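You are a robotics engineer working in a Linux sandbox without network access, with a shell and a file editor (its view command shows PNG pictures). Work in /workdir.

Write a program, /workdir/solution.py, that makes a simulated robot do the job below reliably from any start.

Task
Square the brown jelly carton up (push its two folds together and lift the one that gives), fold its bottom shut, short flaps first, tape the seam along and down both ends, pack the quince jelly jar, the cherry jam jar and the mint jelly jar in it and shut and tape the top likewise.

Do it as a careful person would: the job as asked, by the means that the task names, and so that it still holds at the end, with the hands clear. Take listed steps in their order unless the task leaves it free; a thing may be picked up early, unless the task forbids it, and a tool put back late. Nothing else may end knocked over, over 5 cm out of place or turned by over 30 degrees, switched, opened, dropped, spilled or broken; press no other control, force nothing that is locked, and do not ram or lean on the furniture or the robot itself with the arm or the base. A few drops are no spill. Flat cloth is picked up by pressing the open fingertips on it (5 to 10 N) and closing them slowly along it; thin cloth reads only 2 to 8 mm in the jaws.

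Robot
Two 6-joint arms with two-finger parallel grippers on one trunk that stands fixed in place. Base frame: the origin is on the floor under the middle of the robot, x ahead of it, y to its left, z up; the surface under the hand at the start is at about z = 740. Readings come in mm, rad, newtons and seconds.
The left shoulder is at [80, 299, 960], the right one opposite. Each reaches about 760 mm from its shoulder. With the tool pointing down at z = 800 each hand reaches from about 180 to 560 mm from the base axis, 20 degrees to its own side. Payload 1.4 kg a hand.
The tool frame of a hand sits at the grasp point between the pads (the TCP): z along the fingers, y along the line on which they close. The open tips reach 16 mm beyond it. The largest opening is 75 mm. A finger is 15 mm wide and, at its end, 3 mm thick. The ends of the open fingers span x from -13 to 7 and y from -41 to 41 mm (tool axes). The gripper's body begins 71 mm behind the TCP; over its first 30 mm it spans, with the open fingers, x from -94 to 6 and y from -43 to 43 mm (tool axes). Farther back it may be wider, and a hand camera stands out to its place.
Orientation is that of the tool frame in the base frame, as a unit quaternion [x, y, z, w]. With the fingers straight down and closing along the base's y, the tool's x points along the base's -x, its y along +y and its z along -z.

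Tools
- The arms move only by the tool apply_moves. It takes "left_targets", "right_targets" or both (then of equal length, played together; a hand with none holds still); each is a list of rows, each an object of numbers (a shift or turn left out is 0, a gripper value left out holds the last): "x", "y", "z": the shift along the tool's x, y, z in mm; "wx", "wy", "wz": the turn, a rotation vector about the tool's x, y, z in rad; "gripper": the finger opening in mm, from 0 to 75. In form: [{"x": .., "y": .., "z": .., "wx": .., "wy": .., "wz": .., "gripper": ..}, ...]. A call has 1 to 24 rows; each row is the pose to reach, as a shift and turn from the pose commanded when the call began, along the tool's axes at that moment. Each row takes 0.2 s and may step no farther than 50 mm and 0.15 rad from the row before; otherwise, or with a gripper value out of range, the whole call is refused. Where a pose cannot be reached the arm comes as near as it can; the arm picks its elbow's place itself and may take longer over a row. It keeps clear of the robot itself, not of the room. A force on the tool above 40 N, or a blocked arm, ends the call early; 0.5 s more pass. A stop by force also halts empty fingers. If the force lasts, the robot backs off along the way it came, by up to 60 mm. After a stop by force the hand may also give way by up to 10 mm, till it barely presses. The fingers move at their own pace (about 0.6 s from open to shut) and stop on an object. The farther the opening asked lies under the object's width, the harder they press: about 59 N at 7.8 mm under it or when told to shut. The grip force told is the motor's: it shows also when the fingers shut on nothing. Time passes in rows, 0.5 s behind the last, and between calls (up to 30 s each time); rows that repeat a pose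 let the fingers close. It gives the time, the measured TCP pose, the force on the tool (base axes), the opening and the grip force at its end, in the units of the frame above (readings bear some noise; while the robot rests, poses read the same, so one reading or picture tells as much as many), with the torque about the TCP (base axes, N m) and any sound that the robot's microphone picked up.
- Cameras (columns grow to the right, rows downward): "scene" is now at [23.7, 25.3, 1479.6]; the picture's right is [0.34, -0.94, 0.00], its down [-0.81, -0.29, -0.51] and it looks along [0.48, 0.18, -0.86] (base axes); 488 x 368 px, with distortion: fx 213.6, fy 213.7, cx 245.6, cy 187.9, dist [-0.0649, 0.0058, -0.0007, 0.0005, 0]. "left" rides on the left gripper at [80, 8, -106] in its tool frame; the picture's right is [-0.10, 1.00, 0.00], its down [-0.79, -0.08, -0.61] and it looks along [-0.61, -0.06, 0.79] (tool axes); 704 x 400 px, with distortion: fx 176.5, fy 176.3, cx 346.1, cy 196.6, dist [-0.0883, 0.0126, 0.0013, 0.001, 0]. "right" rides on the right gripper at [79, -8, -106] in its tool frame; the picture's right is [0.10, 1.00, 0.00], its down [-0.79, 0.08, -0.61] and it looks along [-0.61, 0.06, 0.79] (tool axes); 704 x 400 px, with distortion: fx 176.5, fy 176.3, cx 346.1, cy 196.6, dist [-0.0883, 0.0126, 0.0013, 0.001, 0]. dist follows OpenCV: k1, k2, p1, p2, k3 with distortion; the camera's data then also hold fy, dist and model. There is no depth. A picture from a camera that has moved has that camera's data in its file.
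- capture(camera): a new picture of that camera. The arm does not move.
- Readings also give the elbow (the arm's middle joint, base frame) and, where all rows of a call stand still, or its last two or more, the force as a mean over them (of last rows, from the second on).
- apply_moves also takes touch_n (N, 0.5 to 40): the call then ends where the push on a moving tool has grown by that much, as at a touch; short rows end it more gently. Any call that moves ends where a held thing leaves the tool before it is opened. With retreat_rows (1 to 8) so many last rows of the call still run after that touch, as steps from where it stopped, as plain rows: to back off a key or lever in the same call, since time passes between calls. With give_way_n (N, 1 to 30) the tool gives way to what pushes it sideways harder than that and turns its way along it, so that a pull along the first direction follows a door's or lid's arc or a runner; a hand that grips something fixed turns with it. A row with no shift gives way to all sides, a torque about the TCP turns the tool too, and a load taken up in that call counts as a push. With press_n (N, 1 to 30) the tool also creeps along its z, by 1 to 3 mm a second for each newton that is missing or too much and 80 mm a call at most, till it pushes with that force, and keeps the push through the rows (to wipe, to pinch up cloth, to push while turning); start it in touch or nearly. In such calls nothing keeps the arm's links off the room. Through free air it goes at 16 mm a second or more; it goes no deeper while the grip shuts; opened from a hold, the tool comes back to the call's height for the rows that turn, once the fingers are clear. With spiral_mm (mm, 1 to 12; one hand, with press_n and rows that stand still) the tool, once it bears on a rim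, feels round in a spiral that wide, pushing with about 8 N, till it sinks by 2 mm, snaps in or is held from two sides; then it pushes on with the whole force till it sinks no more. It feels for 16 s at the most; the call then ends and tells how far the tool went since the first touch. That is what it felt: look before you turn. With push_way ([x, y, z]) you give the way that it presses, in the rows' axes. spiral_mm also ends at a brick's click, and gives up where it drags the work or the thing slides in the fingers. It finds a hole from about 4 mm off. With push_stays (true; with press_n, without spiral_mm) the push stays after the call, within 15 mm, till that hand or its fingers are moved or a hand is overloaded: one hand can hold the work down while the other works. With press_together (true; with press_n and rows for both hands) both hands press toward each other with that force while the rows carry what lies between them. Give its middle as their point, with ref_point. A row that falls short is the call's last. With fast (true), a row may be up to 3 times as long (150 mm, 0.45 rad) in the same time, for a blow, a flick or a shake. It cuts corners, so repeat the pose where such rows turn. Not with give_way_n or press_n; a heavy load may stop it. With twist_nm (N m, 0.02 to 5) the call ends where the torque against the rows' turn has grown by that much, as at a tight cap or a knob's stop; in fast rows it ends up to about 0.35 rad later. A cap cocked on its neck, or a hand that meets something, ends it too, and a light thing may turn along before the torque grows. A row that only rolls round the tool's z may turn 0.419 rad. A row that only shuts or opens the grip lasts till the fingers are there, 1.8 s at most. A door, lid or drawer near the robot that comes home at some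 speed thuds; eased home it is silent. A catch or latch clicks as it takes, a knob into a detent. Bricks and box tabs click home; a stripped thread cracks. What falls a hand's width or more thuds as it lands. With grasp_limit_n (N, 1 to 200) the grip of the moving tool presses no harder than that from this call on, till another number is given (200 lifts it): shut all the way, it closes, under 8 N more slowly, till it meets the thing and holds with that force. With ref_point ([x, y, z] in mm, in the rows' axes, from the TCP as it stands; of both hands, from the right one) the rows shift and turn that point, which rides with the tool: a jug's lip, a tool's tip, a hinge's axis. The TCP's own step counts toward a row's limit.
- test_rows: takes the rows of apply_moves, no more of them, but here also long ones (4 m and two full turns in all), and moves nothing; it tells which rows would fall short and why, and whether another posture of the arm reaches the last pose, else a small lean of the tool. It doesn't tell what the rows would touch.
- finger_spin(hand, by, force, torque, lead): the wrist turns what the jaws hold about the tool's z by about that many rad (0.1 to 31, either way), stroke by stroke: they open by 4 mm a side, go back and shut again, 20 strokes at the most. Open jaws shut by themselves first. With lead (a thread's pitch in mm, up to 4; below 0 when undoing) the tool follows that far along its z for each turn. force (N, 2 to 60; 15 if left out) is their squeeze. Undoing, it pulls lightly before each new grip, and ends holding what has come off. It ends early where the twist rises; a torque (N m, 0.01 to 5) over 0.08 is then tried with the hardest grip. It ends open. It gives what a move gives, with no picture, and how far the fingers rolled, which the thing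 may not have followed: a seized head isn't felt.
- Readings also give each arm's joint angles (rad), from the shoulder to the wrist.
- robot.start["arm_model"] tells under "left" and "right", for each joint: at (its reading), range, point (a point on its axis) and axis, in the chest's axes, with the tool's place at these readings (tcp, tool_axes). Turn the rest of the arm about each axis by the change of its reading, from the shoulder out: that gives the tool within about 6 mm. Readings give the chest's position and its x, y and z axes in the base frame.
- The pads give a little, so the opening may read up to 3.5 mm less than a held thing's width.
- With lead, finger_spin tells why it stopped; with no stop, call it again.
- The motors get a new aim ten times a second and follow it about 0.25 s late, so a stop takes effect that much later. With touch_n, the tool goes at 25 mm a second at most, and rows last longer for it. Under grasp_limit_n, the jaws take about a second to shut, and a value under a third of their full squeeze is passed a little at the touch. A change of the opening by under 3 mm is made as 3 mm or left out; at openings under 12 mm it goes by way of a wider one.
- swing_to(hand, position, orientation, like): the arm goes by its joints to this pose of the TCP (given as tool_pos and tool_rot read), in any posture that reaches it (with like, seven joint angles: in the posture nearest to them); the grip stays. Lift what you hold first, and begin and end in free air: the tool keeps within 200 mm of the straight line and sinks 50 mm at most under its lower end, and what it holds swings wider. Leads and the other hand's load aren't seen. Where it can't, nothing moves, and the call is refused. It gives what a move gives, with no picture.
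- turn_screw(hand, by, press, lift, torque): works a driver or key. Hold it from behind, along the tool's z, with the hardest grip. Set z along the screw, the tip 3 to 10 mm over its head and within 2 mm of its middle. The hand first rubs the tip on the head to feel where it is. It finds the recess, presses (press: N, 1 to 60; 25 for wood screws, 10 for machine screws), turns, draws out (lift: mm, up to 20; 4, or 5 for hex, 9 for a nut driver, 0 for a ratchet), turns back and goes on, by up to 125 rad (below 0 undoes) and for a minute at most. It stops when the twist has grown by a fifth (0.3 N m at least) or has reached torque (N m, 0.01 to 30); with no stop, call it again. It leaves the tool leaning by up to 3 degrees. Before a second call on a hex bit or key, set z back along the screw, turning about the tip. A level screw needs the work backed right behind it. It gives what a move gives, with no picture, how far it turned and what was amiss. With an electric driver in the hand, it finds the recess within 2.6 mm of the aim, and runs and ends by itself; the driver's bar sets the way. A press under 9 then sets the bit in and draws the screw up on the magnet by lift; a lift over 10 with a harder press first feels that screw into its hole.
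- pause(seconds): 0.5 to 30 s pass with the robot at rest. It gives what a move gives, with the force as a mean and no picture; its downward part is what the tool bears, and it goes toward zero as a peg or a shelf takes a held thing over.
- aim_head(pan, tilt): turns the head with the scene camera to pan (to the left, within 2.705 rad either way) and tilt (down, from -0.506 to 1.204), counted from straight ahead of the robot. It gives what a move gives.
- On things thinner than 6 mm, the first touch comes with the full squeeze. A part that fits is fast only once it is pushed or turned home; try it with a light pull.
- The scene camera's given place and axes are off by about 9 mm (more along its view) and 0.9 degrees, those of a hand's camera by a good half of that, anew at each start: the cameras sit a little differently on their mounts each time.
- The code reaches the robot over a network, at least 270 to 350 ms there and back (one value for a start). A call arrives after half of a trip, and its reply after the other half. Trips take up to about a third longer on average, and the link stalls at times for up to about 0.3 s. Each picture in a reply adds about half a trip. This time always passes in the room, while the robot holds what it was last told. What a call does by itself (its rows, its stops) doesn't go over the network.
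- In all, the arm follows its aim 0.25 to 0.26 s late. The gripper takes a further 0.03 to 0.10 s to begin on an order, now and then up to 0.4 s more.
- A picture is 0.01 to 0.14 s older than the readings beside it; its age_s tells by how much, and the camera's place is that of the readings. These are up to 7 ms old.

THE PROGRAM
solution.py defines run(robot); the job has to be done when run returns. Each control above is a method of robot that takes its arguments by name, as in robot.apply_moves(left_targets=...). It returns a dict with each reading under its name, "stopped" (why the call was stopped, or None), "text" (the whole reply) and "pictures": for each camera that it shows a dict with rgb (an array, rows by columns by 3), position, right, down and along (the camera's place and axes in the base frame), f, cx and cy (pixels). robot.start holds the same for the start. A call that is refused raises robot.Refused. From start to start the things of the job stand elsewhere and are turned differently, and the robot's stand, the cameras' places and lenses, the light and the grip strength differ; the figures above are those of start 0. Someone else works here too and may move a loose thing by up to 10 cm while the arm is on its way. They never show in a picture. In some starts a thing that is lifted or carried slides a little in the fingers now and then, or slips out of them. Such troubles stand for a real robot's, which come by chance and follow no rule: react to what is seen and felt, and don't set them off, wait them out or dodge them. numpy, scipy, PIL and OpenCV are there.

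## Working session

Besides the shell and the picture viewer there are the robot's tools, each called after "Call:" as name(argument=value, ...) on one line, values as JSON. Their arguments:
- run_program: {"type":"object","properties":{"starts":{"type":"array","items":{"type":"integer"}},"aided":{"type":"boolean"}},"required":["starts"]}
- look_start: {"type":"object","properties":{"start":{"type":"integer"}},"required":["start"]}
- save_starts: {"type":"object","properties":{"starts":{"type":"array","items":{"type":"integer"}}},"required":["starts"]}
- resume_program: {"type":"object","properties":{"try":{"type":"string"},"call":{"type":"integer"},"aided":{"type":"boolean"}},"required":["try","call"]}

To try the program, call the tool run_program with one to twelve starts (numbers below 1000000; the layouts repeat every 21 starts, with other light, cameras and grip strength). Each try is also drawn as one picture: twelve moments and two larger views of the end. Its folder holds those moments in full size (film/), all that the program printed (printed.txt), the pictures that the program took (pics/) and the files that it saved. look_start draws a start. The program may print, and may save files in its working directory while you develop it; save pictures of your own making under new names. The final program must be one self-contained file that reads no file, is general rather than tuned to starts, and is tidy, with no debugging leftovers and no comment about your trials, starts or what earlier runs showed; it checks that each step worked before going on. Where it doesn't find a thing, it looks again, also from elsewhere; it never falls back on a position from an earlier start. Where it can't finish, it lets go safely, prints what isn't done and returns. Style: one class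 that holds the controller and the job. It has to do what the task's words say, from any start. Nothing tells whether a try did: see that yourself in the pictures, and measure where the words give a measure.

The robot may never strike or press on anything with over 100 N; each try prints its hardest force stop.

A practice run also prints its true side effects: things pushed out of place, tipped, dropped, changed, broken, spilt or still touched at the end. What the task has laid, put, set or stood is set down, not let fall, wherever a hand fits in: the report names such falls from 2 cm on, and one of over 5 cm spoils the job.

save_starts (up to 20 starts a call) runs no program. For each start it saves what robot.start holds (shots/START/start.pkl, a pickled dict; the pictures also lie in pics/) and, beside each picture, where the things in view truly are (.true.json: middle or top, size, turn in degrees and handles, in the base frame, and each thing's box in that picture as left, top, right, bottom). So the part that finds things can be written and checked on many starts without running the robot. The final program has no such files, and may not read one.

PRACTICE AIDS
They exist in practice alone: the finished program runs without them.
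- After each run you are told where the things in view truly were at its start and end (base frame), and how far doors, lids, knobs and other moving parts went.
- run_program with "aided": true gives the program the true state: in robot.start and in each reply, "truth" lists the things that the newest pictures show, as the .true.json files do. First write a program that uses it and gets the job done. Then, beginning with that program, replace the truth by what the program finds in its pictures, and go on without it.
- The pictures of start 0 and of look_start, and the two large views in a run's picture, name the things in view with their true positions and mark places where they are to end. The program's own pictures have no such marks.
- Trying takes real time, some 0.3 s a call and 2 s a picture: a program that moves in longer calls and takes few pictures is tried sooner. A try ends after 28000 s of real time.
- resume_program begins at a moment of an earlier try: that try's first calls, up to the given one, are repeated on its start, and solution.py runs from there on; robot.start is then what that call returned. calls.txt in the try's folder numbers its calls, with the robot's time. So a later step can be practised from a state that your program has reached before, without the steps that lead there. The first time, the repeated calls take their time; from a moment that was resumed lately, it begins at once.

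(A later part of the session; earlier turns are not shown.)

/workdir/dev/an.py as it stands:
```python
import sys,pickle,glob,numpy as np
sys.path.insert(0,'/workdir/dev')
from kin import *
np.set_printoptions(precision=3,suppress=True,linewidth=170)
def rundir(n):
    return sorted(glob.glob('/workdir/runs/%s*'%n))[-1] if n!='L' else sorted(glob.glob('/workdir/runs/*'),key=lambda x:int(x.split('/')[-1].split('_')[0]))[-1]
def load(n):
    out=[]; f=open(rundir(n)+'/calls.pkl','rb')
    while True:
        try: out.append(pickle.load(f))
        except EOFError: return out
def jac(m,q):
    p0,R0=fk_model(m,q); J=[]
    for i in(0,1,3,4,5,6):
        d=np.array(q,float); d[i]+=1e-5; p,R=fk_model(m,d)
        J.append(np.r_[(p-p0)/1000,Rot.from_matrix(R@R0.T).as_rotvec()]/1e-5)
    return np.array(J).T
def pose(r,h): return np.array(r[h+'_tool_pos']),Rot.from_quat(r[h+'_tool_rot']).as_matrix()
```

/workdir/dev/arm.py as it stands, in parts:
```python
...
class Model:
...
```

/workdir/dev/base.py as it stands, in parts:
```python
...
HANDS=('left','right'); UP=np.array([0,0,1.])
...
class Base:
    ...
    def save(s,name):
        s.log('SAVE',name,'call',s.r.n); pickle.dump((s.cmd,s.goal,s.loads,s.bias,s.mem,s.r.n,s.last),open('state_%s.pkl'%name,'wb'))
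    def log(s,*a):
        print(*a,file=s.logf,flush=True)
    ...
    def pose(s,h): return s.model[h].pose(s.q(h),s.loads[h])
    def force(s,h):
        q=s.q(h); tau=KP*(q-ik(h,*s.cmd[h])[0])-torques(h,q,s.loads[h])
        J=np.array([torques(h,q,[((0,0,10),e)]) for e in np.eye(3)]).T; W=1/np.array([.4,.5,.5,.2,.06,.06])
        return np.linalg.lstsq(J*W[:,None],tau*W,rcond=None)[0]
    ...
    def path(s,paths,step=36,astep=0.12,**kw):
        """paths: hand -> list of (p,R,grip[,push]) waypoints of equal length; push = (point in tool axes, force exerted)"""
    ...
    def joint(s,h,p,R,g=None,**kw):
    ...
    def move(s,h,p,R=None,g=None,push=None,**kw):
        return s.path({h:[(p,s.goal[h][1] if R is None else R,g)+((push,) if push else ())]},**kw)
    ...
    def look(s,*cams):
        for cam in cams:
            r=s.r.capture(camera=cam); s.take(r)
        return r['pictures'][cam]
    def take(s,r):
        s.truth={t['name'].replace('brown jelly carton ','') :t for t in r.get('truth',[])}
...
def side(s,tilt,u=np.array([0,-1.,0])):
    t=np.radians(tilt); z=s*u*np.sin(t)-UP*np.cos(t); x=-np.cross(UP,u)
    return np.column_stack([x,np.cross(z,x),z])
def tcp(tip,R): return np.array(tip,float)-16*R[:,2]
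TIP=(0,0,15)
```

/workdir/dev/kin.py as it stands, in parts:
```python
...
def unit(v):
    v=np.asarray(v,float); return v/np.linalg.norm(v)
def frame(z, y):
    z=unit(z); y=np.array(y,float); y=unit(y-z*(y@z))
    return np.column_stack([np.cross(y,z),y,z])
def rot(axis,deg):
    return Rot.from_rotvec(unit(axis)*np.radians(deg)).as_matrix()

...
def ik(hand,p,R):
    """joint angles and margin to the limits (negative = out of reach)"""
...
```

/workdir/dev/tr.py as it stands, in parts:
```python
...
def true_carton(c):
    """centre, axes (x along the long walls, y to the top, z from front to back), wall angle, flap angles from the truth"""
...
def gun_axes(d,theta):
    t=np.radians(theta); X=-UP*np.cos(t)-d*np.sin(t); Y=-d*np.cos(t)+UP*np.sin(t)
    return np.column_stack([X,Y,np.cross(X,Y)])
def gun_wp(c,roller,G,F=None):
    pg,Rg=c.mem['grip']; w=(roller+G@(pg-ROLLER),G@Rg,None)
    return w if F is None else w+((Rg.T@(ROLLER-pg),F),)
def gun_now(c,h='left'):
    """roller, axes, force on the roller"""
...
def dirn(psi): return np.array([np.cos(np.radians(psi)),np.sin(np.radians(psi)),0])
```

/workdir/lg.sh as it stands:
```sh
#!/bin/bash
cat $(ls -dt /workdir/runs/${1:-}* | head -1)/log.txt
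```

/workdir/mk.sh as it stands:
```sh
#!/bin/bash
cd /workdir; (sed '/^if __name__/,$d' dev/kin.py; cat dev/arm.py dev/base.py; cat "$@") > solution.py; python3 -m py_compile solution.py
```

View /workdir/tmp/m.png

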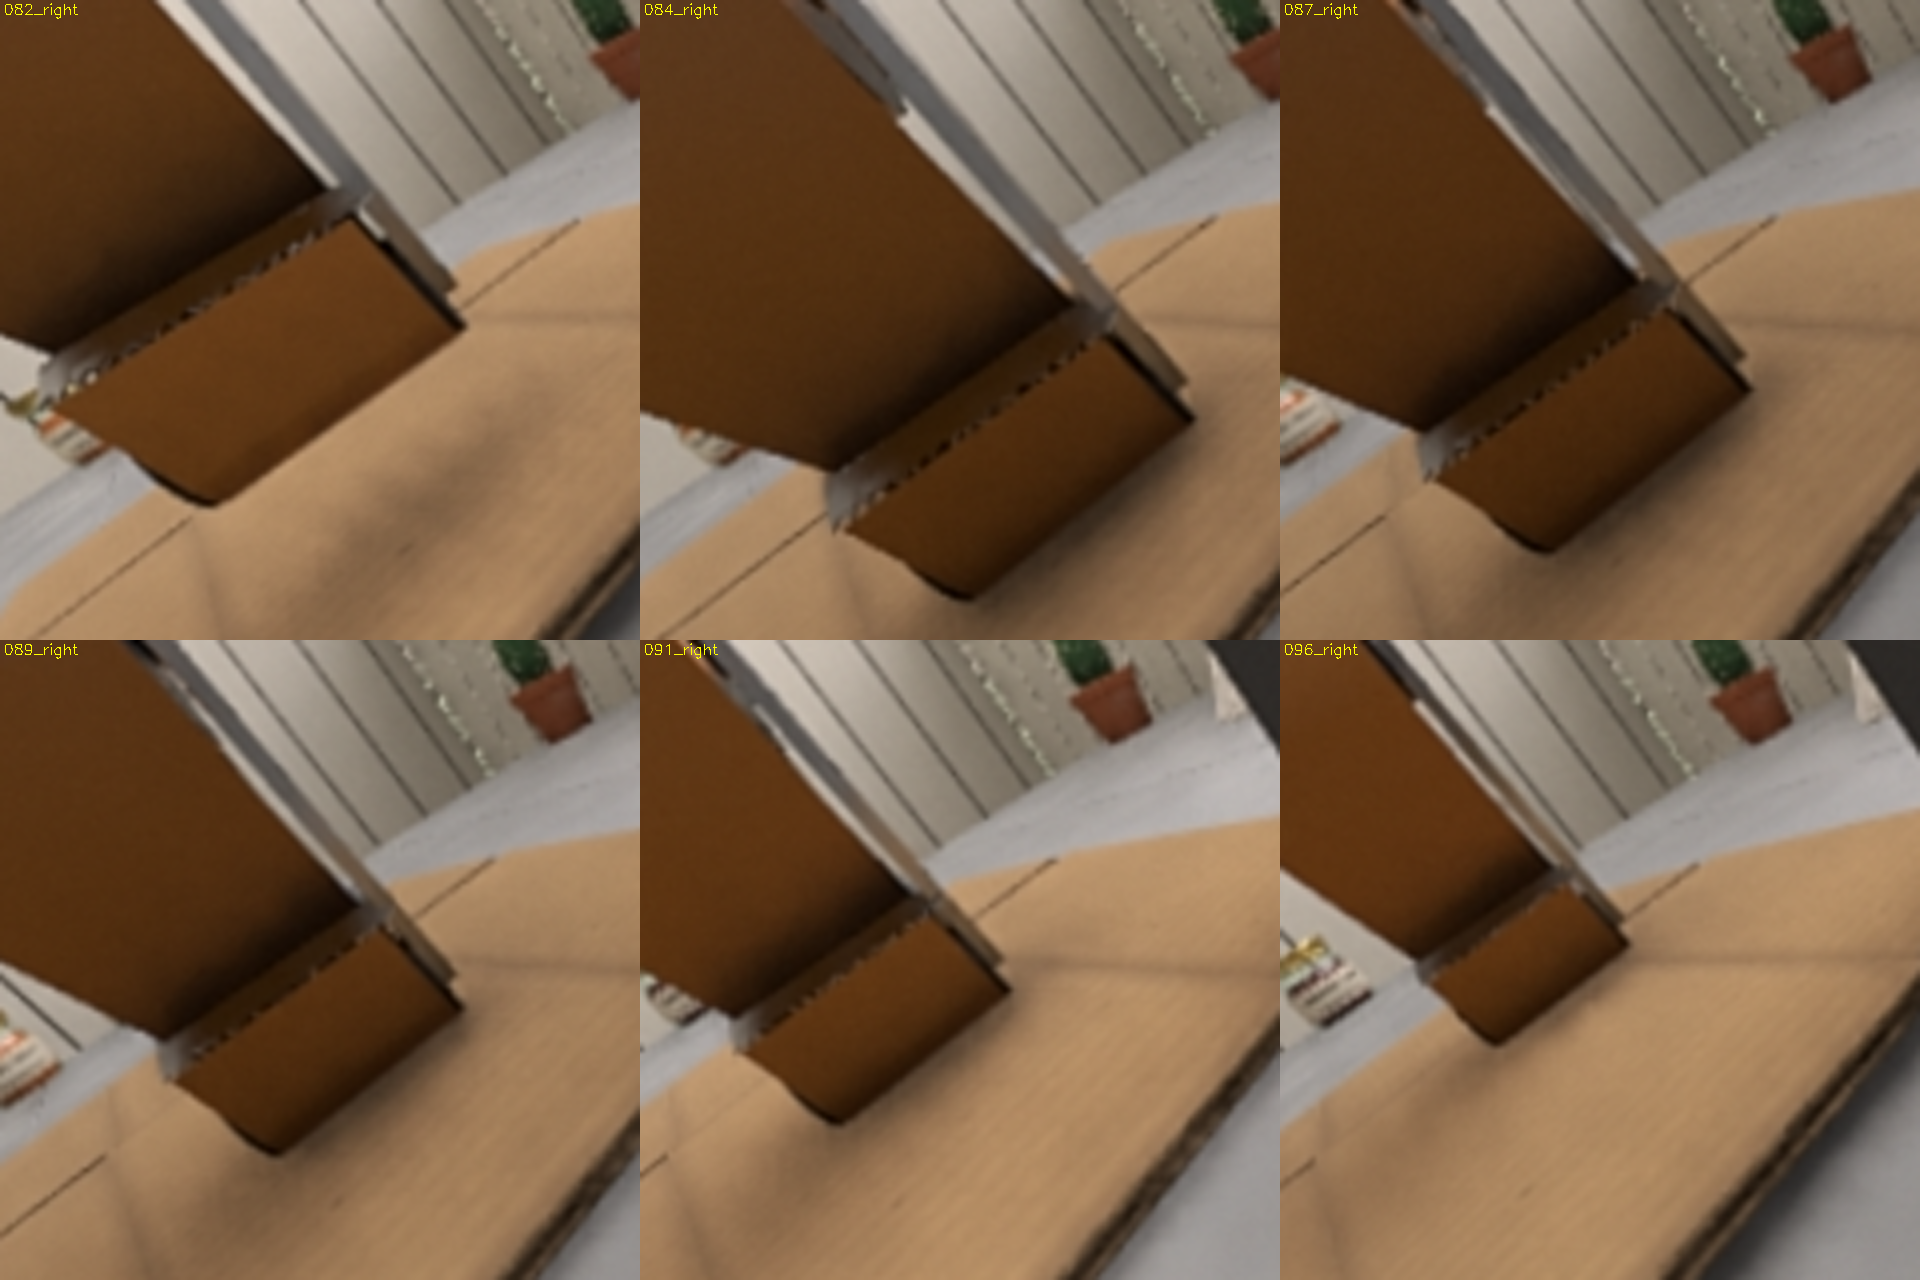

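```bash
cd /workdir && cat > dev/e10.py <<'E'
def run(robot):
    c=Base(robot,6,('014','hover')); c.quiet=True
    d=dirn(75); r=np.array([400,-110,765.])
    R=c.goal['right'][1]; t=np.array([505,-160,753.])
    c.move('right',tcp(t+30*UP,R)); c.move('right',tcp(t-2*UP,R)); c.move('right',tcp(t,R),push=(TIP,-10*UP))
    for th,F in((45,12),(0,18),(70,8),(-25,10),(-38,10)):
        G=gun_axes(d,th); c.log('theta',th)
        c.path({'left':[gun_wp(c,r+30*UP,G),gun_wp(c,r,G),gun_wp(c,r,G,-F*UP)]},step=15); c.last=c.r.pause(seconds=2); gun_now(c)
        c.path({'left':[gun_wp(c,r+50*d,G,-F*UP+0.4*F*d)]},step=6); gun_now(c)
        c.path({'left':[gun_wp(c,r+55*d+20*UP,G)]},step=10); p,G,f=gun_now(c); c.look('right')
E
./mk.sh dev/tr.py dev/e10.py
```

```text
(no output)
```

Call:
resume_program(try="014_start6", call=64, aided=true)

```text
start 6: the program ran to its end; ended at 177 s after 28 calls; force stops 0; side effects: jelly carton back top is still touched; porch tape gun is still touched; picture: runs/015_start6/film.png
truly, at the start (base frame, mm): quince jelly jar middle [517.0, 249.0, 776.0], turned 7.0 degrees; brown jelly carton inside top [435.0, 36.0, 818.0], turned -104.0 degrees; cherry jam jar middle [635.0, -6.0, 776.0], turned -33.0 degrees; mint jelly jar middle [336.0, -267.0, 776.0], turned -78.0 degrees; brown jelly carton back bottom flap middle [356.0, -99.0, 751.0], turned to 0.0 degrees (shut 90.0, open 0.0); brown jelly carton left bottom flap middle [404.0, 80.0, 748.0], turned to 0.0 degrees (shut 90.0, open 0.0); brown jelly carton back wall middle [442.0, -121.0, 751.0], turned to 178.0 degrees (shut 90.0, open 0.0); brown jelly carton front bottom flap middle [392.0, 46.0, 742.0], turned to 0.0 degrees (shut 90.0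, open 0.0); brown jelly carton left wall middle [487.0, 59.0, 748.0], turned to 2.0 degrees (shut 90.0, open 0.0); brown jelly carton back top flap middle [528.0, -142.0, 751.0], turned to 0.0 degrees (shut 90.0, open 0.0); brown jelly carton left top flap middle [569.0, 38.0, 748.0], turned to 0.0 degrees (shut 90.0, open 0.0); blue tape gun middle [539.0, -406.0, 769.0], turned 10.0 degrees
truly, at the end (base frame, mm): brown jelly carton middle [402.0, 82.0, 746.0], turned -87.0 degrees; quince jelly jar middle [300.0, 559.0, 776.0], turned 7.0 degrees; brown jelly carton inside top [357.0, 77.0, 822.0], turned -87.0 degrees; cherry jam jar middle [397.0, 558.0, 776.0], turned 8.0 degrees; mint jelly jar middle [273.0, -598.0, 776.0], turned -79.0 degrees; brown jelly carton right top flap middle [495.0, -99.0, 742.0], turned to 0.0 degrees (shut 90.0, open 0.0); blue tape gun middle [381.0, -180.0, 893.0], turned 80.0 degrees; brown jelly carton back top flap middle [498.0, -64.0, 749.0], turned to 0.4 degrees (shut 90.0, open 0.0); brown jelly carton right wall middle [411.0, -103.0, 742.0], turned to 2.0 degrees (shut 90.0, open 0.0); brown jelly carton back wall middle [409.0, -68.0, 749.0], turned to 178.0 degrees (shut 90.0, open 0.0); brown jelly carton right bottom flap middle [326.0, -107.0, 742.0], turned to 0.0 degrees (shut 90.0, open 0.0); brown jelly carton back bottom flap middle [320.0, -72.0, 750.0], turned to 0.0 degrees (shut 90.0, open 0.0); brown jelly carton front top flap middle [490.0, 86.0, 746.0], turned to 0.1 degrees (shut 90.0, open 0.0); brown jelly carton left top flap middle [485.0, 121.0, 753.0], turned to -0.0 degrees (shut 90.0, open 0.0); brown jelly carton left wall middle [400.0, 117.0, 753.0], turned to 2.0 degrees (shut 90.0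, open 0.0); brown jelly carton front bottom flap middle [313.0, 78.0, 746.0], turned to 0.1 degrees (shut 90.0, open 0.0)
truly, parts that move: brown jelly carton back bottom flap turns from 90 (shut) to 0 (open) degrees: 0 at the start, 0 to 0 on the way, 0 at the end; brown jelly carton left bottom flap turns from 90 (shut) to 0 (open) degrees: 0 at the start, 0 to 0.4 on the way, 0.2 at the end; brown jelly carton back wall turns from 90 (shut) to 0 (open) degrees: 178 at the start, 178 to 178 on the way, 178 at the end; brown jelly carton front bottom flap turns from 90 (shut) to 0 (open) degrees: 0 at the start, 0 to 0.1 on the way, 0.1 at the end; brown jelly carton left wall turns from 90 (shut) to 0 (open) degrees: 2 at the start, 2 to 2 on the way, 2 at the end; brown jelly carton back top flap turns from 90 (shut) to 0 (open) degrees: 0 at the start, 0 to 0.4 on the way, 0.4 at the end; brown jelly carton left top flap turns from 90 (shut) to 0 (open) degrees: 0 at the start, 0 to 0 on the way, -0 at the end; brown jelly carton right wall turns from 90 (shut) to 0 (open) degrees: 2 at the start, 2 to 2 on the way, 2 at the end
```

```bash
cd /workdir; ./lg.sh | cut -c1-120; ./v.py L 3 0.9 '*'
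```

```text
theta 45
  ROLLER [ 402. -116.  773.] X [-0.18 -0.7  -0.69] F [-0.3  0.  13.1] g 21.7 ctr [417. -50. 907.] [417.0, -49.0, 898.0] 
  ROLLER [451. -49. 778.] X [-0.07 -0.69 -0.72] F [ 2.6 -4.7 11.4] g 22.0 ctr [451.  13. 914.] [450.0, 16.0, 903.0] ('h'
  ROLLER [404. -47. 766.] X [-0.22 -0.65 -0.73] F [-0.3 -0.1 -1.6] g 21.7 ctr [427.   9. 903.] [428.0, 4.0, 908.0] ('h',
theta 0
  ROLLER [ 409. -111.  769.] X [ 0.02 -0.01 -1.  ] F [ 1.9 -0.2 17.9] g 21.7 ctr [ 393. -159.  911.] [390.0, -158.0, 903
  ROLLER [438.  22. 773.] X [ 0.06  0.22 -0.97] F [ 4.1 -3.6 20.4] g 21.7 ctr [423. -58. 899.] [419.0, -56.0, 891.0] ('h
  ROLLER [411. -41. 776.] X [-0.01  0.06 -1.  ] F [-0.9  1.2 -0.1] g 21.7 ctr [400. -98. 914.] [401.0, -100.0, 916.0] ('
theta 70
LIMIT left [448.  52. 892.] [ 0.49  0.59  2.52 -1.56  1.58  1.2 ] -0.02
LIMIT left [448.  52. 877.] [ 0.49  0.67  2.51 -1.62  1.58  1.2 ] -0.09
LIMIT left [448.  52. 862.] [ 0.49  0.74  2.5  -1.68  1.58  1.2 ] -0.14
LIMIT left [448.  52. 862.] [ 0.49  0.79  2.53 -1.55  1.59  1.04] -0.07
  ROLLER [ 398. -114.  768.] X [-0.26 -0.92 -0.31] F [ 0.2 -1.3  8.9] g 22.0 ctr [433.  -0. 860.] [429.0, 0.0, 855.0] ('
LIMIT left [450.  57. 862.] [ 0.45  0.8   2.54 -1.55  1.62  1.  ] -0.08
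LIMIT left [451.  62. 862.] [ 0.43  0.79  2.54 -1.55  1.6   0.99] -0.08
LIMIT left [453.  68. 862.] [ 0.41  0.79  2.54 -1.56  1.59  0.99] -0.08
LIMIT left [454.  73. 862.] [ 0.39  0.79  2.55 -1.56  1.57  0.99] -0.09
LIMIT left [456.  78. 862.] [ 0.38  0.79  2.55 -1.57  1.55  0.99] -0.09
LIMIT left [457.  84. 862.] [ 0.36  0.79  2.55 -1.57  1.53  0.99] -0.09
LIMIT left [459.  89. 862.] [ 0.34  0.79  2.55 -1.58  1.51  0.98] -0.09
LIMIT left [460.  95. 862.] [ 0.32  0.79  2.55 -1.58  1.49  0.98] -0.09
LIMIT left [461. 100. 862.] [ 0.3   0.79  2.55 -1.58  1.48  0.98] -0.09
  ROLLER [414. -64. 768.] X [-0.25 -0.92 -0.29] F [ 0.  -4.1  9.9] g 22.0 ctr [449.  52. 857.] [446.0, 52.0, 852.0] ('h'
LIMIT left [462. 102. 868.] [ 0.31  0.71  2.53 -1.67  1.41  1.18] -0.14
LIMIT left [462. 103. 875.] [ 0.31  0.67  2.54 -1.64  1.4   1.18] -0.11
LIMIT left [463. 105. 882.] [ 0.3   0.64  2.54 -1.62  1.39  1.18] -0.08
  ROLLER [402. -55. 760.] X [-0.28 -0.9  -0.34] F [ 1.1 -3.2 -1.9] g 21.7 ctr [442.  54. 856.] [440.0, 53.0, 860.0] ('h'
theta -25
LIMIT left [459.  91. 885.] [ 0.36  0.59  2.55 -1.55  1.46  1.11] -0.02
   !! None ['left hand out of reach, approached as far as the arm can: row 21 (row 21: the arm would meet the other arm;
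  ROLLER [400. -98. 771.] X [ 0.06  0.25 -0.97] F [ 0.3 -1.1  4.2] g 21.7 ctr [ 379. -181.  895.] [380.0, -180.0, 892.0]
   !! None ['left hand out of reach, approached as far as the arm can: row 1 (row 1: the arm would meet the other arm; s
  ROLLER [402. -97. 771.] X [ 0.06  0.26 -0.96] F [ 0.4 -1.1  4.1] g 21.7 ctr [ 380. -181.  894.] [381.0, -180.0, 892.0]
   !! None ['left hand out of reach, approached as far as the arm can: row 1 (row 1: the arm would meet the other arm; s
  ROLLER [402. -98. 771.] X [ 0.06  0.26 -0.96] F [ 0.4 -1.1  4.1] g 21.7 ctr [ 380. -181.  894.] [381.0, -180.0, 892.0]
theta -38
   !! None ['left hand out of reach, approached as far as the arm can: row 1 (row 1: the arm would meet the other arm; s
  ROLLER [402. -98. 771.] X [ 0.06  0.26 -0.96] F [ 0.3 -1.1  4.1] g 21.7 ctr [ 380. -181.  894.] [381.0, -180.0, 892.0]
   !! None ['left hand out of reach, approached as far as the arm can: row 1 (row 1: the arm would meet the other arm; s
  ROLLER [402. -96. 772.] X [ 0.06  0.26 -0.96] F [ 0.4 -1.1  4.1] g 21.7 ctr [ 381. -180.  895.] [381.0, -180.0, 893.0]
   !! None ['left hand out of reach, approached as far as the arm can: row 1 (row 1: the arm would meet the other arm; s
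  ROLLER [403. -96. 772.] X [ 0.06  0.26 -0.96] F [ 0.4 -1.1  4.1] g 21.7 ctr [ 381. -180.  895.] [381.0, -180.0, 893.0]
/workdir/runs/015_start6 6 (720, 1902, 3)
```

View /workdir/tmp/m.png

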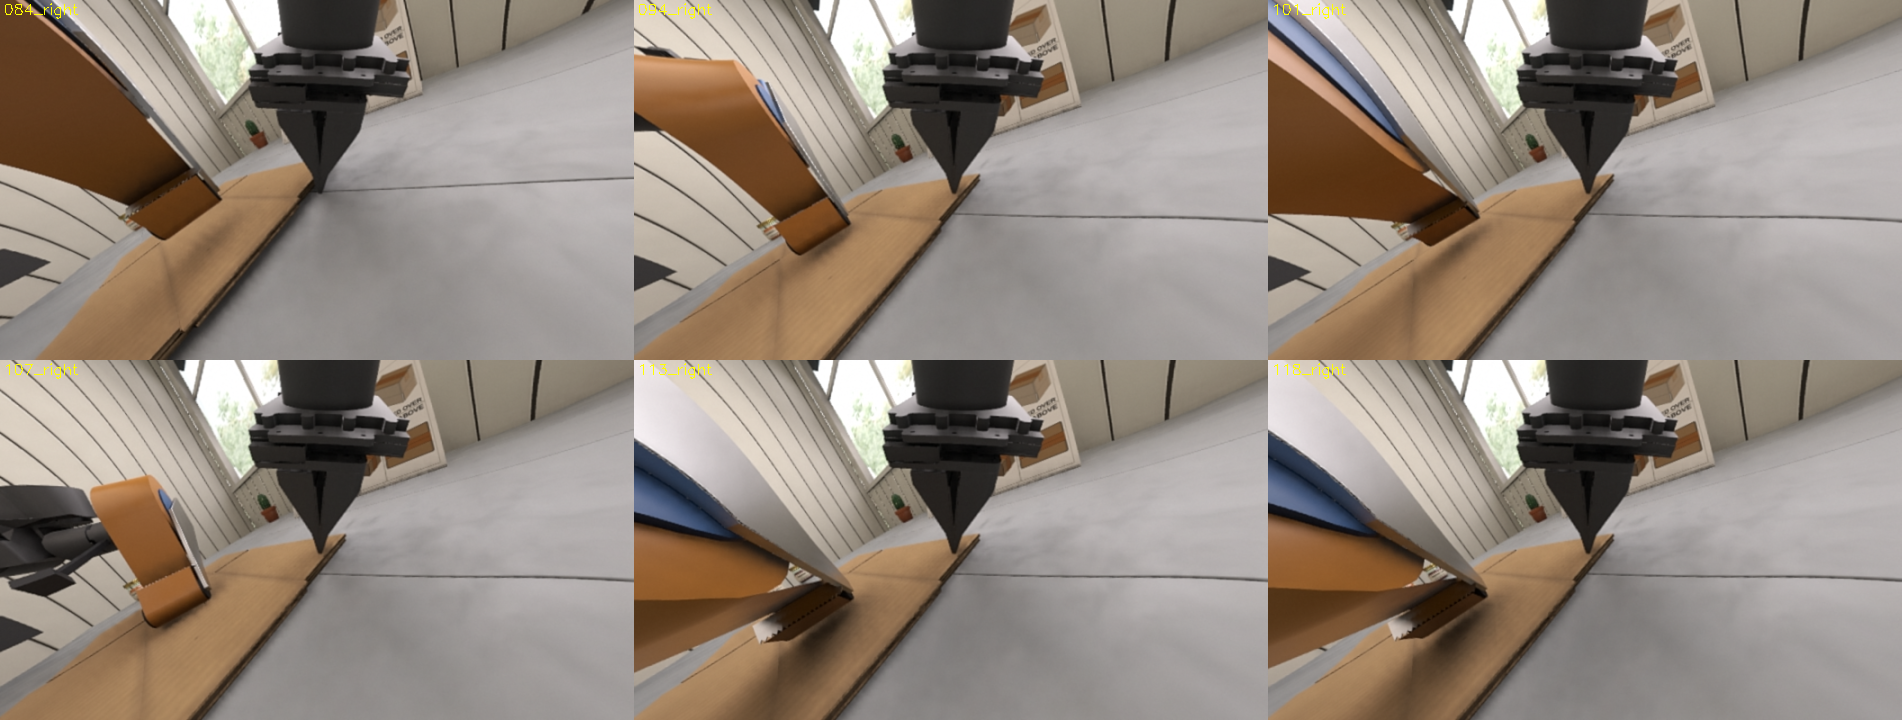

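```bash
cd /workdir && cat >> dev/tr.py <<'E'
def both(c,*W,**kw): return c.path({h:[w[h] for w in W] for h in W[0]},**kw)
def lean(d,deg):
    """fingers pointing down, leaning toward d"""
    return d*np.sin(np.radians(deg))-UP*np.cos(np.radians(deg))
def turn(c,o,X,lift,drop,half=113):
    fw=np.cross(UP,X)
    def hands(a,lift,gap,F):
        Q=rot(-X,a+38); m=o+lift*UP
        RR=frame(unit(-X+0.5*(Q@fw)),Q@UP); RL=side(1,60,X)
        return {'left':(tcp(m-(half+gap)*X,RL),RL,0,(TIP,F*X)),'right':(tcp(m+(half+gap)*X,RR),RR,60,(TIP,-F*X))}
    w=hands(0,0,40,0)
    for h in HANDS: c.joint(h,w[h][0]+[0,0,100],w[h][1],w[h][2])
    both(c,w); both(c,hands(0,0,-1,0),step=15); both(c,hands(0,0,0,6)); true_carton(c)
    both(c,hands(0,lift,0,6)); true_carton(c)
    both(c,*[hands(a,lift,0,6) for a in range(15,91,15)]); true_carton(c); c.look('scene')
    both(c,hands(90,drop+15,0,6)); both(c,hands(90,drop,0,6),step=6); true_carton(c); both(c,hands(90,drop,0,0),hands(90,drop,40,0),step=15); c.look('scene'); return true_carton(c)
E
cat > dev/e11.py <<'E'
def run(robot):
    c=Base(robot,6,('010','square')); c.quiet=True
    c.move('right',c.goal['right'][0]+[0,-40,60]); o,C,t=true_carton(c); u=C[:,0].copy(); u[2]=0
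    f=o-75*(u*np.cos(np.radians(t))+UP*np.sin(np.radians(t))); f[2]=743
    RL=side(1,58,u)
    def fork(a,out=0,Fr=0,Ft=0):
        t=np.radians(a); e=u*np.cos(t)+UP*np.sin(t); n=u*np.sin(t)-UP*np.cos(t); b=unit(e+u)
        R=side(-1,min(62,90-a/2),u); corner=f+110*u+150*e+3/np.sin(t/2)*b
        return (tcp(corner-(12/np.tan(t/2)-out)*b,R),R,24,(TIP,-Fr*e-Ft*n))
    c.path({'left':[(tcp(f-114*u+0*UP,RL),RL,0)],'right':[fork(t,50)]}); c.path({'right':[fork(t,0)]},step=15); c.look('right')
    c.path({'right':[fork(a,0,1,min(3,1+(a-t)/20)) for a in np.linspace(t,80,6)]+[fork(a,0,4,3) for a in(90,98,106)]}); true_carton(c)
    c.move('left',tcp(f-215*u+25*UP,RL)); true_carton(c)
    c.path({'right':[fork(a,0,4,3) for a in(114,122)]}); c.move('left',tcp(f-290*u+60*UP,side(1,35,u)),side(1,35,u))
    c.path({'right':[fork(a,0,3,3) for a in(130,136,141)]}); true_carton(c); c.look('scene'); c.log(c.force('right'))
    c.path({'right':[fork(a,0,2,(a-90)/20) for a in(130,120,110,100,90)]+[fork(88,0),fork(85,50)]}); o,C,t=true_carton(c)
    c.save('square2')
    X=C[:,0].copy(); X[2]=0
    c.move('right',c.goal['right'][0]+[0,-120,0]); c.move('left',c.goal['left'][0]+[0,0,100])
    o,C,t=turn(c,o,X,95,48)
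    c.save('stood')
    c.path({h:[(c.goal[h][0]+[0,0,130],c.goal[h][1],0)] for h in HANDS})
    X=C[:,0].copy(); X[2]=0
    def short(a,out=0,r=58,F=0):
        w={}
        for h,s in(('left',1),('right',-1)):
            t=np.radians(a); i=s*X; way=UP*np.cos(t)+i*np.sin(t); n=UP*np.sin(t)-i*np.cos(t)
            z=lean(i,np.interp(a,[0,90,140],[50,35,25])); R=frame(z,np.cross(z,-i))
            w[h]=(tcp(o+46.75*UP-110*i+r*way+(5+out)*n,R),R,0,(TIP,-F*n))
        return w
    w=short(0,30)
    for h in HANDS: c.joint(h,*w[h][:3])
    c.quiet=False
    for A in((0,15,30,45),(60,75,90),(105,120)):
        both(c,*[short(a,F=min(3,a/20)) for a in A]); true_carton(c)
    both(c,short(100),short(80),short(70,10),short(50,20,70)); true_carton(c); c.look('scene')
    both(c,*[short(a,F=min(3,a/30)) for a in(60,80,100,120,130,140)]); true_carton(c); c.look('scene')
    both(c,short(120),short(100),short(80),short(70,10),short(50,20,70)); true_carton(c); c.look('scene')
    c.save('shorts')
E
./mk.sh dev/tr.py dev/e11.py
```

```text
(no output)
```

Call:
resume_program(try="010_start6", call=57, aided=true)

```text
start 6: the program ran to its end; ended at 162 s after 38 calls; force stops 0; side effects: none; picture: runs/016_start6/film.png
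truly, at the start (base frame, mm): quince jelly jar middle [517.0, 249.0, 776.0], turned 7.0 degrees; brown jelly carton inside top [435.0, 36.0, 818.0], turned -104.0 degrees; cherry jam jar middle [635.0, -6.0, 776.0], turned -33.0 degrees; mint jelly jar middle [336.0, -267.0, 776.0], turned -78.0 degrees; brown jelly carton back bottom flap middle [356.0, -99.0, 751.0], turned to 0.0 degrees (shut 90.0, open 0.0); brown jelly carton left bottom flap middle [404.0, 80.0, 748.0], turned to 0.0 degrees (shut 90.0, open 0.0); brown jelly carton back wall middle [442.0, -121.0, 751.0], turned to 178.0 degrees (shut 90.0, open 0.0); brown jelly carton front bottom flap middle [392.0, 46.0, 742.0], turned to 0.0 degrees (shut 90.0, open 0.0); brown jelly carton left wall middle [487.0, 59.0, 748.0], turned to 2.0 degrees (shut 90.0, open 0.0); brown jelly carton back top flap middle [528.0, -142.0, 751.0], turned to 0.0 degrees (shut 90.0, open 0.0); brown jelly carton left top flap middle [569.0, 38.0, 748.0], turned to 0.0 degrees (shut 90.0, open 0.0); blue tape gun middle [539.0, -406.0, 769.0], turned 10.0 degrees
truly, at the end (base frame, mm): brown jelly carton middle [411.0, 198.0, 742.0], turned -94.0 degrees; quince jelly jar middle [300.0, 559.0, 776.0], turned 7.0 degrees; brown jelly carton inside top [366.0, 201.0, 818.0], turned -94.0 degrees; cherry jam jar middle [397.0, 558.0, 776.0], turned 8.0 degrees; mint jelly jar middle [273.0, -598.0, 776.0], turned -79.0 degrees; brown jelly carton back wall middle [404.0, 94.0, 853.0], turned to 134.3 degrees (shut 90.0, open 0.0); brown jelly carton back top flap middle [493.0, 88.0, 853.0], turned to 0.0 degrees (shut 90.0, open 0.0); brown jelly carton right wall middle [400.0, 35.0, 796.0], turned to 45.7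 degrees (shut 90.0, open 0.0); brown jelly carton back bottom flap middle [316.0, 99.0, 853.0], turned to 0.0 degrees (shut 90.0, open 0.0); brown jelly carton left wall middle [415.0, 257.0, 799.0], turned to 45.7 degrees (shut 90.0, open 0.0); brown jelly carton right top flap middle [485.0, 29.0, 796.0], turned to -0.0 degrees (shut 90.0, open 0.0); brown jelly carton right bottom flap middle [316.0, 40.0, 796.0], turned to -0.0 degrees (shut 90.0, open 0.0); brown jelly carton left top flap middle [499.0, 251.0, 799.0], turned to -0.0 degrees (shut 90.0, open 0.0); brown jelly carton left bottom flap middle [330.0, 262.0, 799.0], turned to 0.0 degrees (shut 90.0, open 0.0); brown jelly carton front bottom flap middle [322.0, 204.0, 742.0], turned to 0.1 degrees (shut 90.0, open 0.0)
truly, parts that move: brown jelly carton back bottom flap turns from 90 (shut) to 0 (open) degrees: 0 at the start, 0 to 0 on the way, 0 at the end; brown jelly carton left bottom flap turns from 90 (shut) to 0 (open) degrees: 0 at the start, 0 to 0 on the way, 0 at the end; brown jelly carton back wall turns from 90 (shut) to 0 (open) degrees: 178 at the start, 45 to 178 on the way, 134.3 at the end; brown jelly carton front bottom flap turns from 90 (shut) to 0 (open) degrees: 0 at the start, 0 to 0.1 on the way, 0.1 at the end; brown jelly carton left wall turns from 90 (shut) to 0 (open) degrees: 2 at the start, 2 to 135 on the way, 45.7 at the end; brown jelly carton back top flap turns from 90 (shut) to 0 (open) degrees: 0 at the start, 0 to 0 on the way, 0 at the end; brown jelly carton left top flap turns from 90 (shut) to 0 (open) degrees: 0 at the start, 0 to 0 on the way, -0 at the end; brown jelly carton right wall turns from 90 (shut) to 0 (open) degrees: 80.6 at the start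, 28.1 to 135 on the way, 45.7 at the end
```

```bash
cd /workdir; ./lg.sh | cut -c1-170; ./v.py L 4 0.9 '*'
```

```text
  CARTON [412.  17. 793.] X [-0.01 -1.   -0.  ] Y [ 1.   -0.01  0.  ] open 41.0 bb=0 bt=0 fb=0 lb=0 lt=-0 rb=-0 rt=-0
  CARTON [413. 100. 818.] X [-0.   -1.   -0.01] Y [ 1. -0.  0.] open 104.4 bb=0 bt=0 fb=0 ft=0 lb=0 lt=-0 rb=-0 rt=-0
  CARTON [413. 100. 816.] X [-0. -1.  0.] Y [ 1. -0. -0.] open 103.7 bb=0 bt=0 fb=0 ft=0 lb=0 lt=-0 rb=-0 rt=-0
  CARTON [413. 135. 796.] X [-0.   -1.    0.01] Y [ 1. -0. -0.] open 135.0 bb=0 bt=0 fb=0 ft=0 lb=0 lt=-0 rb=-0 rt=-0
[-1.88253173 -1.43906124  8.6182423 ]
  CARTON [408.  50. 818.] X [-0.01 -1.    0.  ] Y [ 1.   -0.01 -0.  ] open 82.7 bb=0 bt=0 fb=0 ft=0 lb=0 lt=-0 rb=-0 rt=-0
SAVE square2 call 68
  CARTON [408.  51. 818.] X [ 0.01 -1.   -0.  ] Y [1.   0.01 0.  ] open 88.6 bb=0 bt=0 fb=0 ft=0 lb=0 lt=-0 rb=-0 rt=-0
  CARTON [407.  69. 822.] X [-0.01 -1.    0.04] Y [ 1.   -0.01  0.  ] open 76.5 bb=0 bt=0 fb=0 ft=1 lb=0 lt=-0 rb=-0 rt=-0
  CARTON [407.  76. 816.] X [-0.03 -1.   -0.  ] Y [ 1.   -0.03  0.  ] open 76.4 bb=0 bt=0 fb=0 ft=1 lb=0 lt=-0 rb=-0 rt=-0
  CARTON [408.  77. 816.] X [-0.02 -1.   -0.  ] Y [ 1.   -0.02 -0.  ] open 76.2 bb=0 bt=0 fb=0 ft=1 lb=0 lt=-0 rb=-0 rt=-0
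  CARTON [409.  99. 818.] X [-0.03 -1.   -0.  ] Y [ 1.   -0.03  0.  ] open 86.6 bb=0 bt=0 fb=0 ft=1 lb=0 lt=-0 rb=-0 rt=-0
SAVE stood call 82
LIMIT right [ 411. -117. 1002.] [0.02 0.61 1.55 1.56 0.41 1.66] -0.05
LIMIT right [ 405. -113. 1002.] [0.04 0.6  1.56 1.53 0.42 1.57] -0.01
#87 l [411 182 922] err [-1 -4 -3] [-1  1 -1] F [0 1 0] [0 0 0] g 0.0
#87 r [406  16 922] err [-1  2 -4] [0 0 1] F [-4 -3 -1] [0 0 0] g 0.0
  CARTON [409.  93. 818.] X [-0.03 -1.    0.  ] Y [ 1.   -0.03  0.  ] open 82.1 bb=0 bt=0 fb=0 ft=1 lb=0 lt=-0 rb=-0 rt=-0
#88 l [411 160 883] err [  0 -15  20] [-5  0 -1] F [ 1  0 10] [-3 -3 12] g 0.0
#88 r [407  38 883] err [  3 -20  21] [-1  1 -2] F [ 1 -4 12] [ -4 -10  14] g 0.0
  CARTON [408.  79. 814.] X [-0.03 -1.   -0.  ] Y [ 1.   -0.03 -0.  ] open 70.7 bb=0 bt=0 fb=0 ft=1 lb=0 lt=-0 rb=-0 rt=-0
#89 l [411 164 854] err [ -6   8 -13] [2 2 0] F [-3  1 -1] [ 0 -1 -2] g 0.0
#89 r [407  34 854] err [ -6 -16 -16] [-4  3 -1] F [1 1 1] [-1 -1  0] g 0.0
  CARTON [404. 118. 780.] X [-0.09 -1.   -0.  ] Y [ 1.   -0.09  0.  ] open 29.3 bb=0 bt=0 fb=0 ft=1 lb=0 lt=-0 rb=-0 rt=-0
#90 l [411 182 941] err [ 0  0 -4] [0 0 0] F [ 0  0 -2] [ 0  0 -1] g 0.0
#90 r [406  16 941] err [ 2  0 -2] [0 0 0] F [5 3 0] [ 0  1 -1] g 0.0
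  CARTON [406. 134. 800.] X [-0.09 -1.   -0.  ] Y [ 1.   -0.09  0.  ] open 48.4 bb=0 bt=0 fb=0 ft=1 lb=0 lt=-0 rb=-0 rt=-0
#92 l [411 175 838] err [-3 13 -5] [2 1 1] F [0 2 1] [0 0 1] g 0.0
#92 r [407  23 838] err [ -1 -15  -8] [-3  1 -1] F [2 1 1] [-1  0  2] g 0.0
  CARTON [406. 128. 782.] X [-0.07 -1.   -0.07] Y [ 1.   -0.07 -0.  ] open 28.1 bb=0 bt=0 fb=0 ft=1 lb=0 lt=-0 rb=-0 rt=-0
#94 l [411 182 941] err [ 1 -1 -5] [0 0 0] F [ 1  0 -2] [ 0 -1 -2] g 0.0
#94 r [406  16 941] err [ 4  1 -3] [0 0 0] F [3 1 0] [ 1  1 -2] g 0.0
  CARTON [408. 146. 797.] X [-0.06 -1.   -0.  ] Y [ 1.   -0.06 -0.  ] open 45.7 bb=0 bt=0 fb=0 ft=1 lb=0 lt=-0 rb=-0 rt=-0
SAVE shorts call 95
/workdir/runs/016_start6 8 (720, 2536, 3)
```

View /workdir/tmp/m.png

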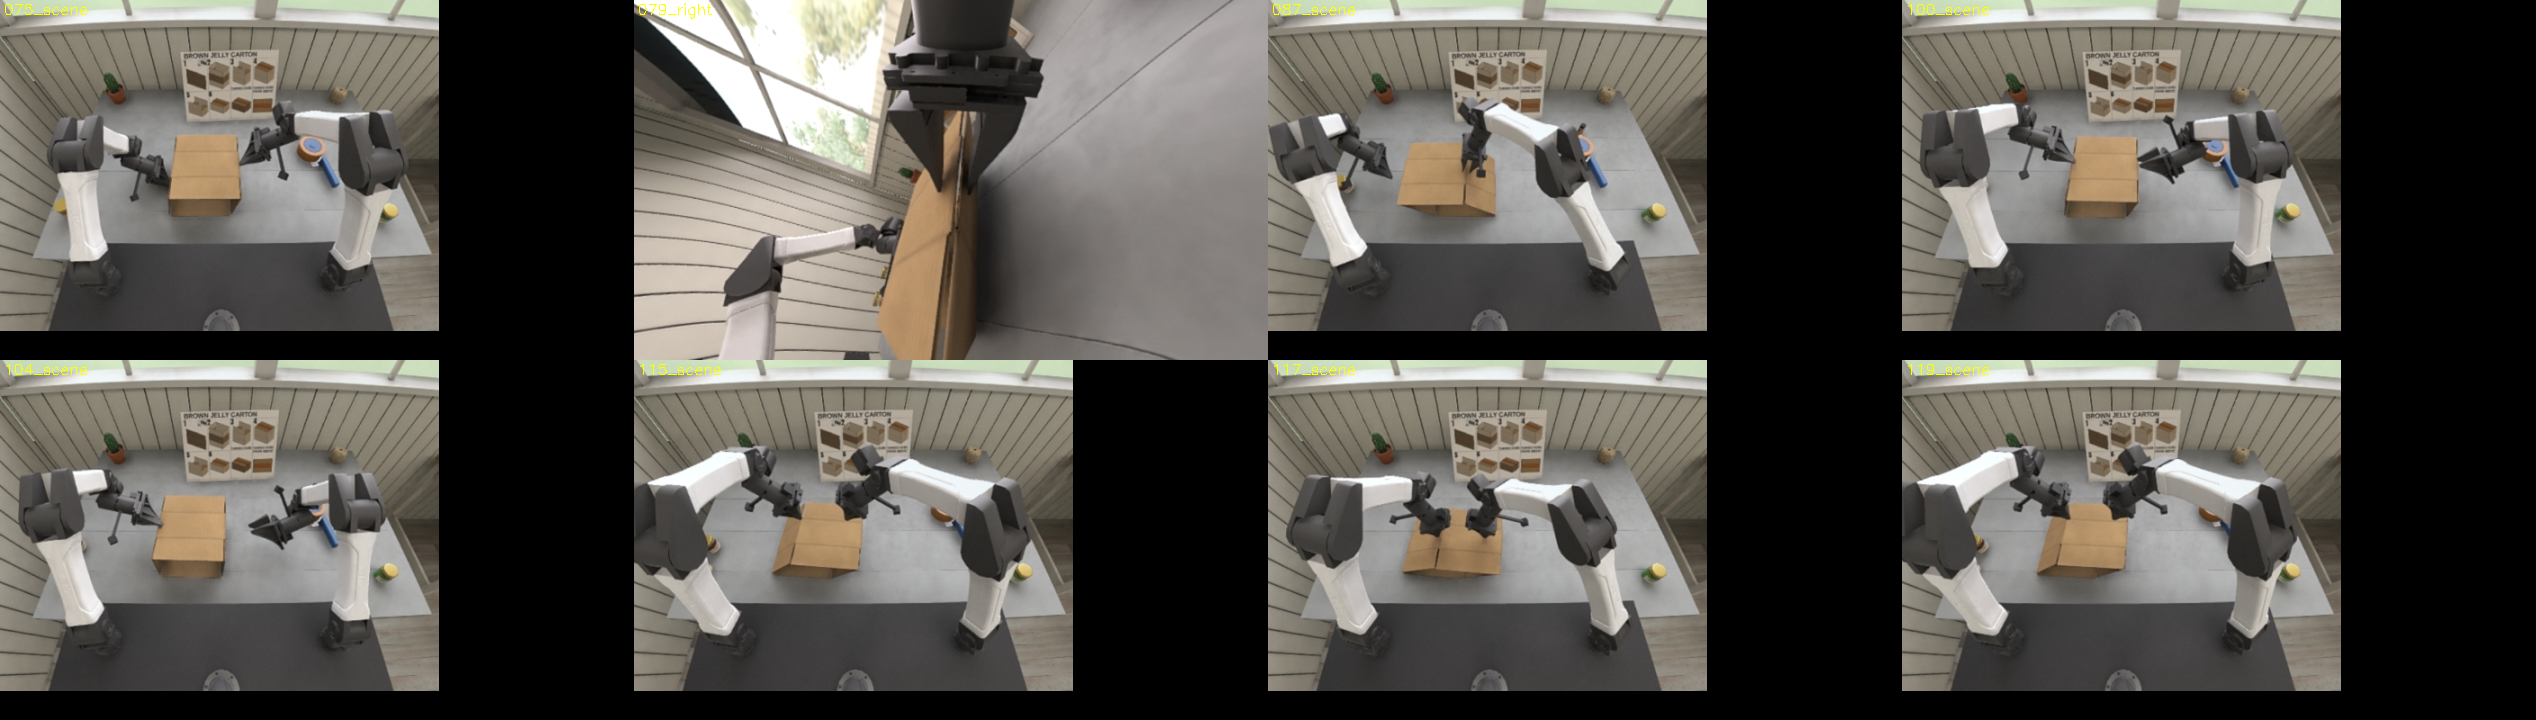

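```bash
cd /workdir && cat > dev/rep.py <<'E'
from vw import *
run=sys.argv[1]; a,b=int(sys.argv[2]),int(sys.argv[3]); C=load(run)
x=json.load(open('/workdir/dev/cal.json'))['6']; M={h:Model(h,x[h]) for h in x}
n0=len(open(rundir(run)+'/calls.txt').read().strip().split('\n'))
for i,(n,k,r) in enumerate(C):
    if a<=i<=b and n!='capture' and 'left_tool_pos' in r:
        s='%d t=%.1f '%(i,r['clock'])
        for h in M:
            p,R=M[h].pose(ik(h,*pose(r,h))[0]); s+='%s tip %s F %s g %.0f | '%(h[0],(p+16*R[:,2]).round(),np.round(r[h+'_ft_force']),r[h+'_grip_width'])
        print(s,len(k.get('left_targets',k.get('right_targets',[]))))
E
cd dev; python3 rep.py 016 11 25; tail -30 ../runs/016_start6/calls.txt | cut -c1-150 | head -12
```

```text
11 t=114.9 l tip [414. 361. 800.] F [ 0.  0. -0.] g 0 | r tip [412. -81. 918.] F [ 1.  1. -1.] g 23 |  8
12 t=116.6 l tip [414. 361. 800.] F [ 1. -1. -1.] g 0 | r tip [ 411. -201.  922.] F [-4.  1. -1.] g 23 |  4
13 t=118.0 l tip [416. 363. 898.] F [-2. -2. -2.] g 0 | r tip [ 412. -201.  922.] F [-2.  1. -1.] g 23 |  3
14 t=119.8 l tip [412. 202. 915.] F [-6. -3. -0.] g 0 | r tip [ 412. -201.  922.] F [-1.  0. -1.] g 23 |  4
15 t=122.5 l tip [412. 203. 915.] F [ 1.  0. -0.] g 0 | r tip [ 410. -104.  915.] F [ 4. -1. -2.] g 60 |  9
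16 t=123.9 l tip [411. 203. 820.] F [-0. -0.  1.] g 0 | r tip [ 409. -105.  816.] F [-2.  0.  5.] g 60 |  3
17 t=125.3 l tip [412. 166. 814.] F [ 6.  5. -3.] g 0 | r tip [410. -66. 818.] F [-1. -4.  2.] g 60 |  3
18 t=126.3 l tip [410. 164. 815.] F [ 2.  7. -1.] g 0 | r tip [410. -63. 819.] F [ 1. -6. -0.] g 60 |  1
19 t=127.8 l tip [405. 151. 917.] F [-6. -1.  0.] g 0 | r tip [406. -58. 911.] F [ 1.  0. -3.] g 60 |  3
20 t=132.3 l tip [406. 150. 918.] F [-1.  1. -0.] g 0 | r tip [403. -51. 917.] F [ 4. -2. -1.] g 60 |  18
22 t=133.8 l tip [407. 149. 894.] F [-1.  0.  2.] g 0 | r tip [412. -50. 911.] F [-2. -1.  7.] g 60 |  1
23 t=135.3 l tip [408. 146. 893.] F [-2.  0.  5.] g 0 | r tip [415. -52. 909.] F [-6. -2. 11.] g 60 |  3
24 t=136.9 l tip [409. 191. 896.] F [-2. -2.  6.] g 0 | r tip [ 409. -102.  869.] F [-2.  1.  2.] g 60 |  4
66 112.0 s apply_moves
67 112.3 s capture
68 114.9 s apply_moves
69 116.6 s apply_moves
70 118.0 s apply_moves
71 119.8 s apply_moves
72 122.5 s apply_moves
73 123.9 s apply_moves
74 125.3 s apply_moves
75 126.3 s apply_moves
76 127.8 s apply_moves
77 132.3 s apply_moves
```

```bash
cd /workdir && cat > dev/e12.py <<'E'
def run(robot):
    c=Base(robot,6,('016','square2')); c.quiet=True
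    o,C,t=true_carton(c); X=C[:,0].copy(); X[2]=0; half=113
    c.move('right',c.goal['right'][0]+[0,-120,0]); c.move('left',c.goal['left'][0]+[0,0,100])
    fw=np.cross(UP,X)
    def hands(a,lift,gap,F):
        Q=rot(-X,a+38); m=o+lift*UP
        RR=frame(unit(-X+0.5*(Q@fw)),Q@UP); RL=side(1,60,X)
        return {'left':(tcp(m-(half+gap)*X,RL),RL,0,(TIP,F*X)),'right':(tcp(m+(half+gap)*X,RR),RR,60,(TIP,-F*X))}
    w=hands(0,0,40,0)
    for h in HANDS: c.joint(h,w[h][0]+[0,0,100],w[h][1],w[h][2])
    both(c,w); c.quiet=False
    for F in(6,14):
        both(c,hands(0,0,-1,0),step=15); both(c,hands(0,0,0,F)); true_carton(c); c.look('left','right')
        for z in(10,20,30):
            both(c,hands(0,z,0,F),step=4); true_carton(c)
        c.last=c.r.pause(seconds=2); c.take(c.last); c.log(c.last['left_mean force'],c.last['right_mean force']); true_carton(c)
        both(c,hands(0,0,0,F),step=5); both(c,hands(0,0,15,0)); o,C,t=true_carton(c)
E
./mk.sh dev/tr.py dev/e12.py
```

```text
(no output)
```

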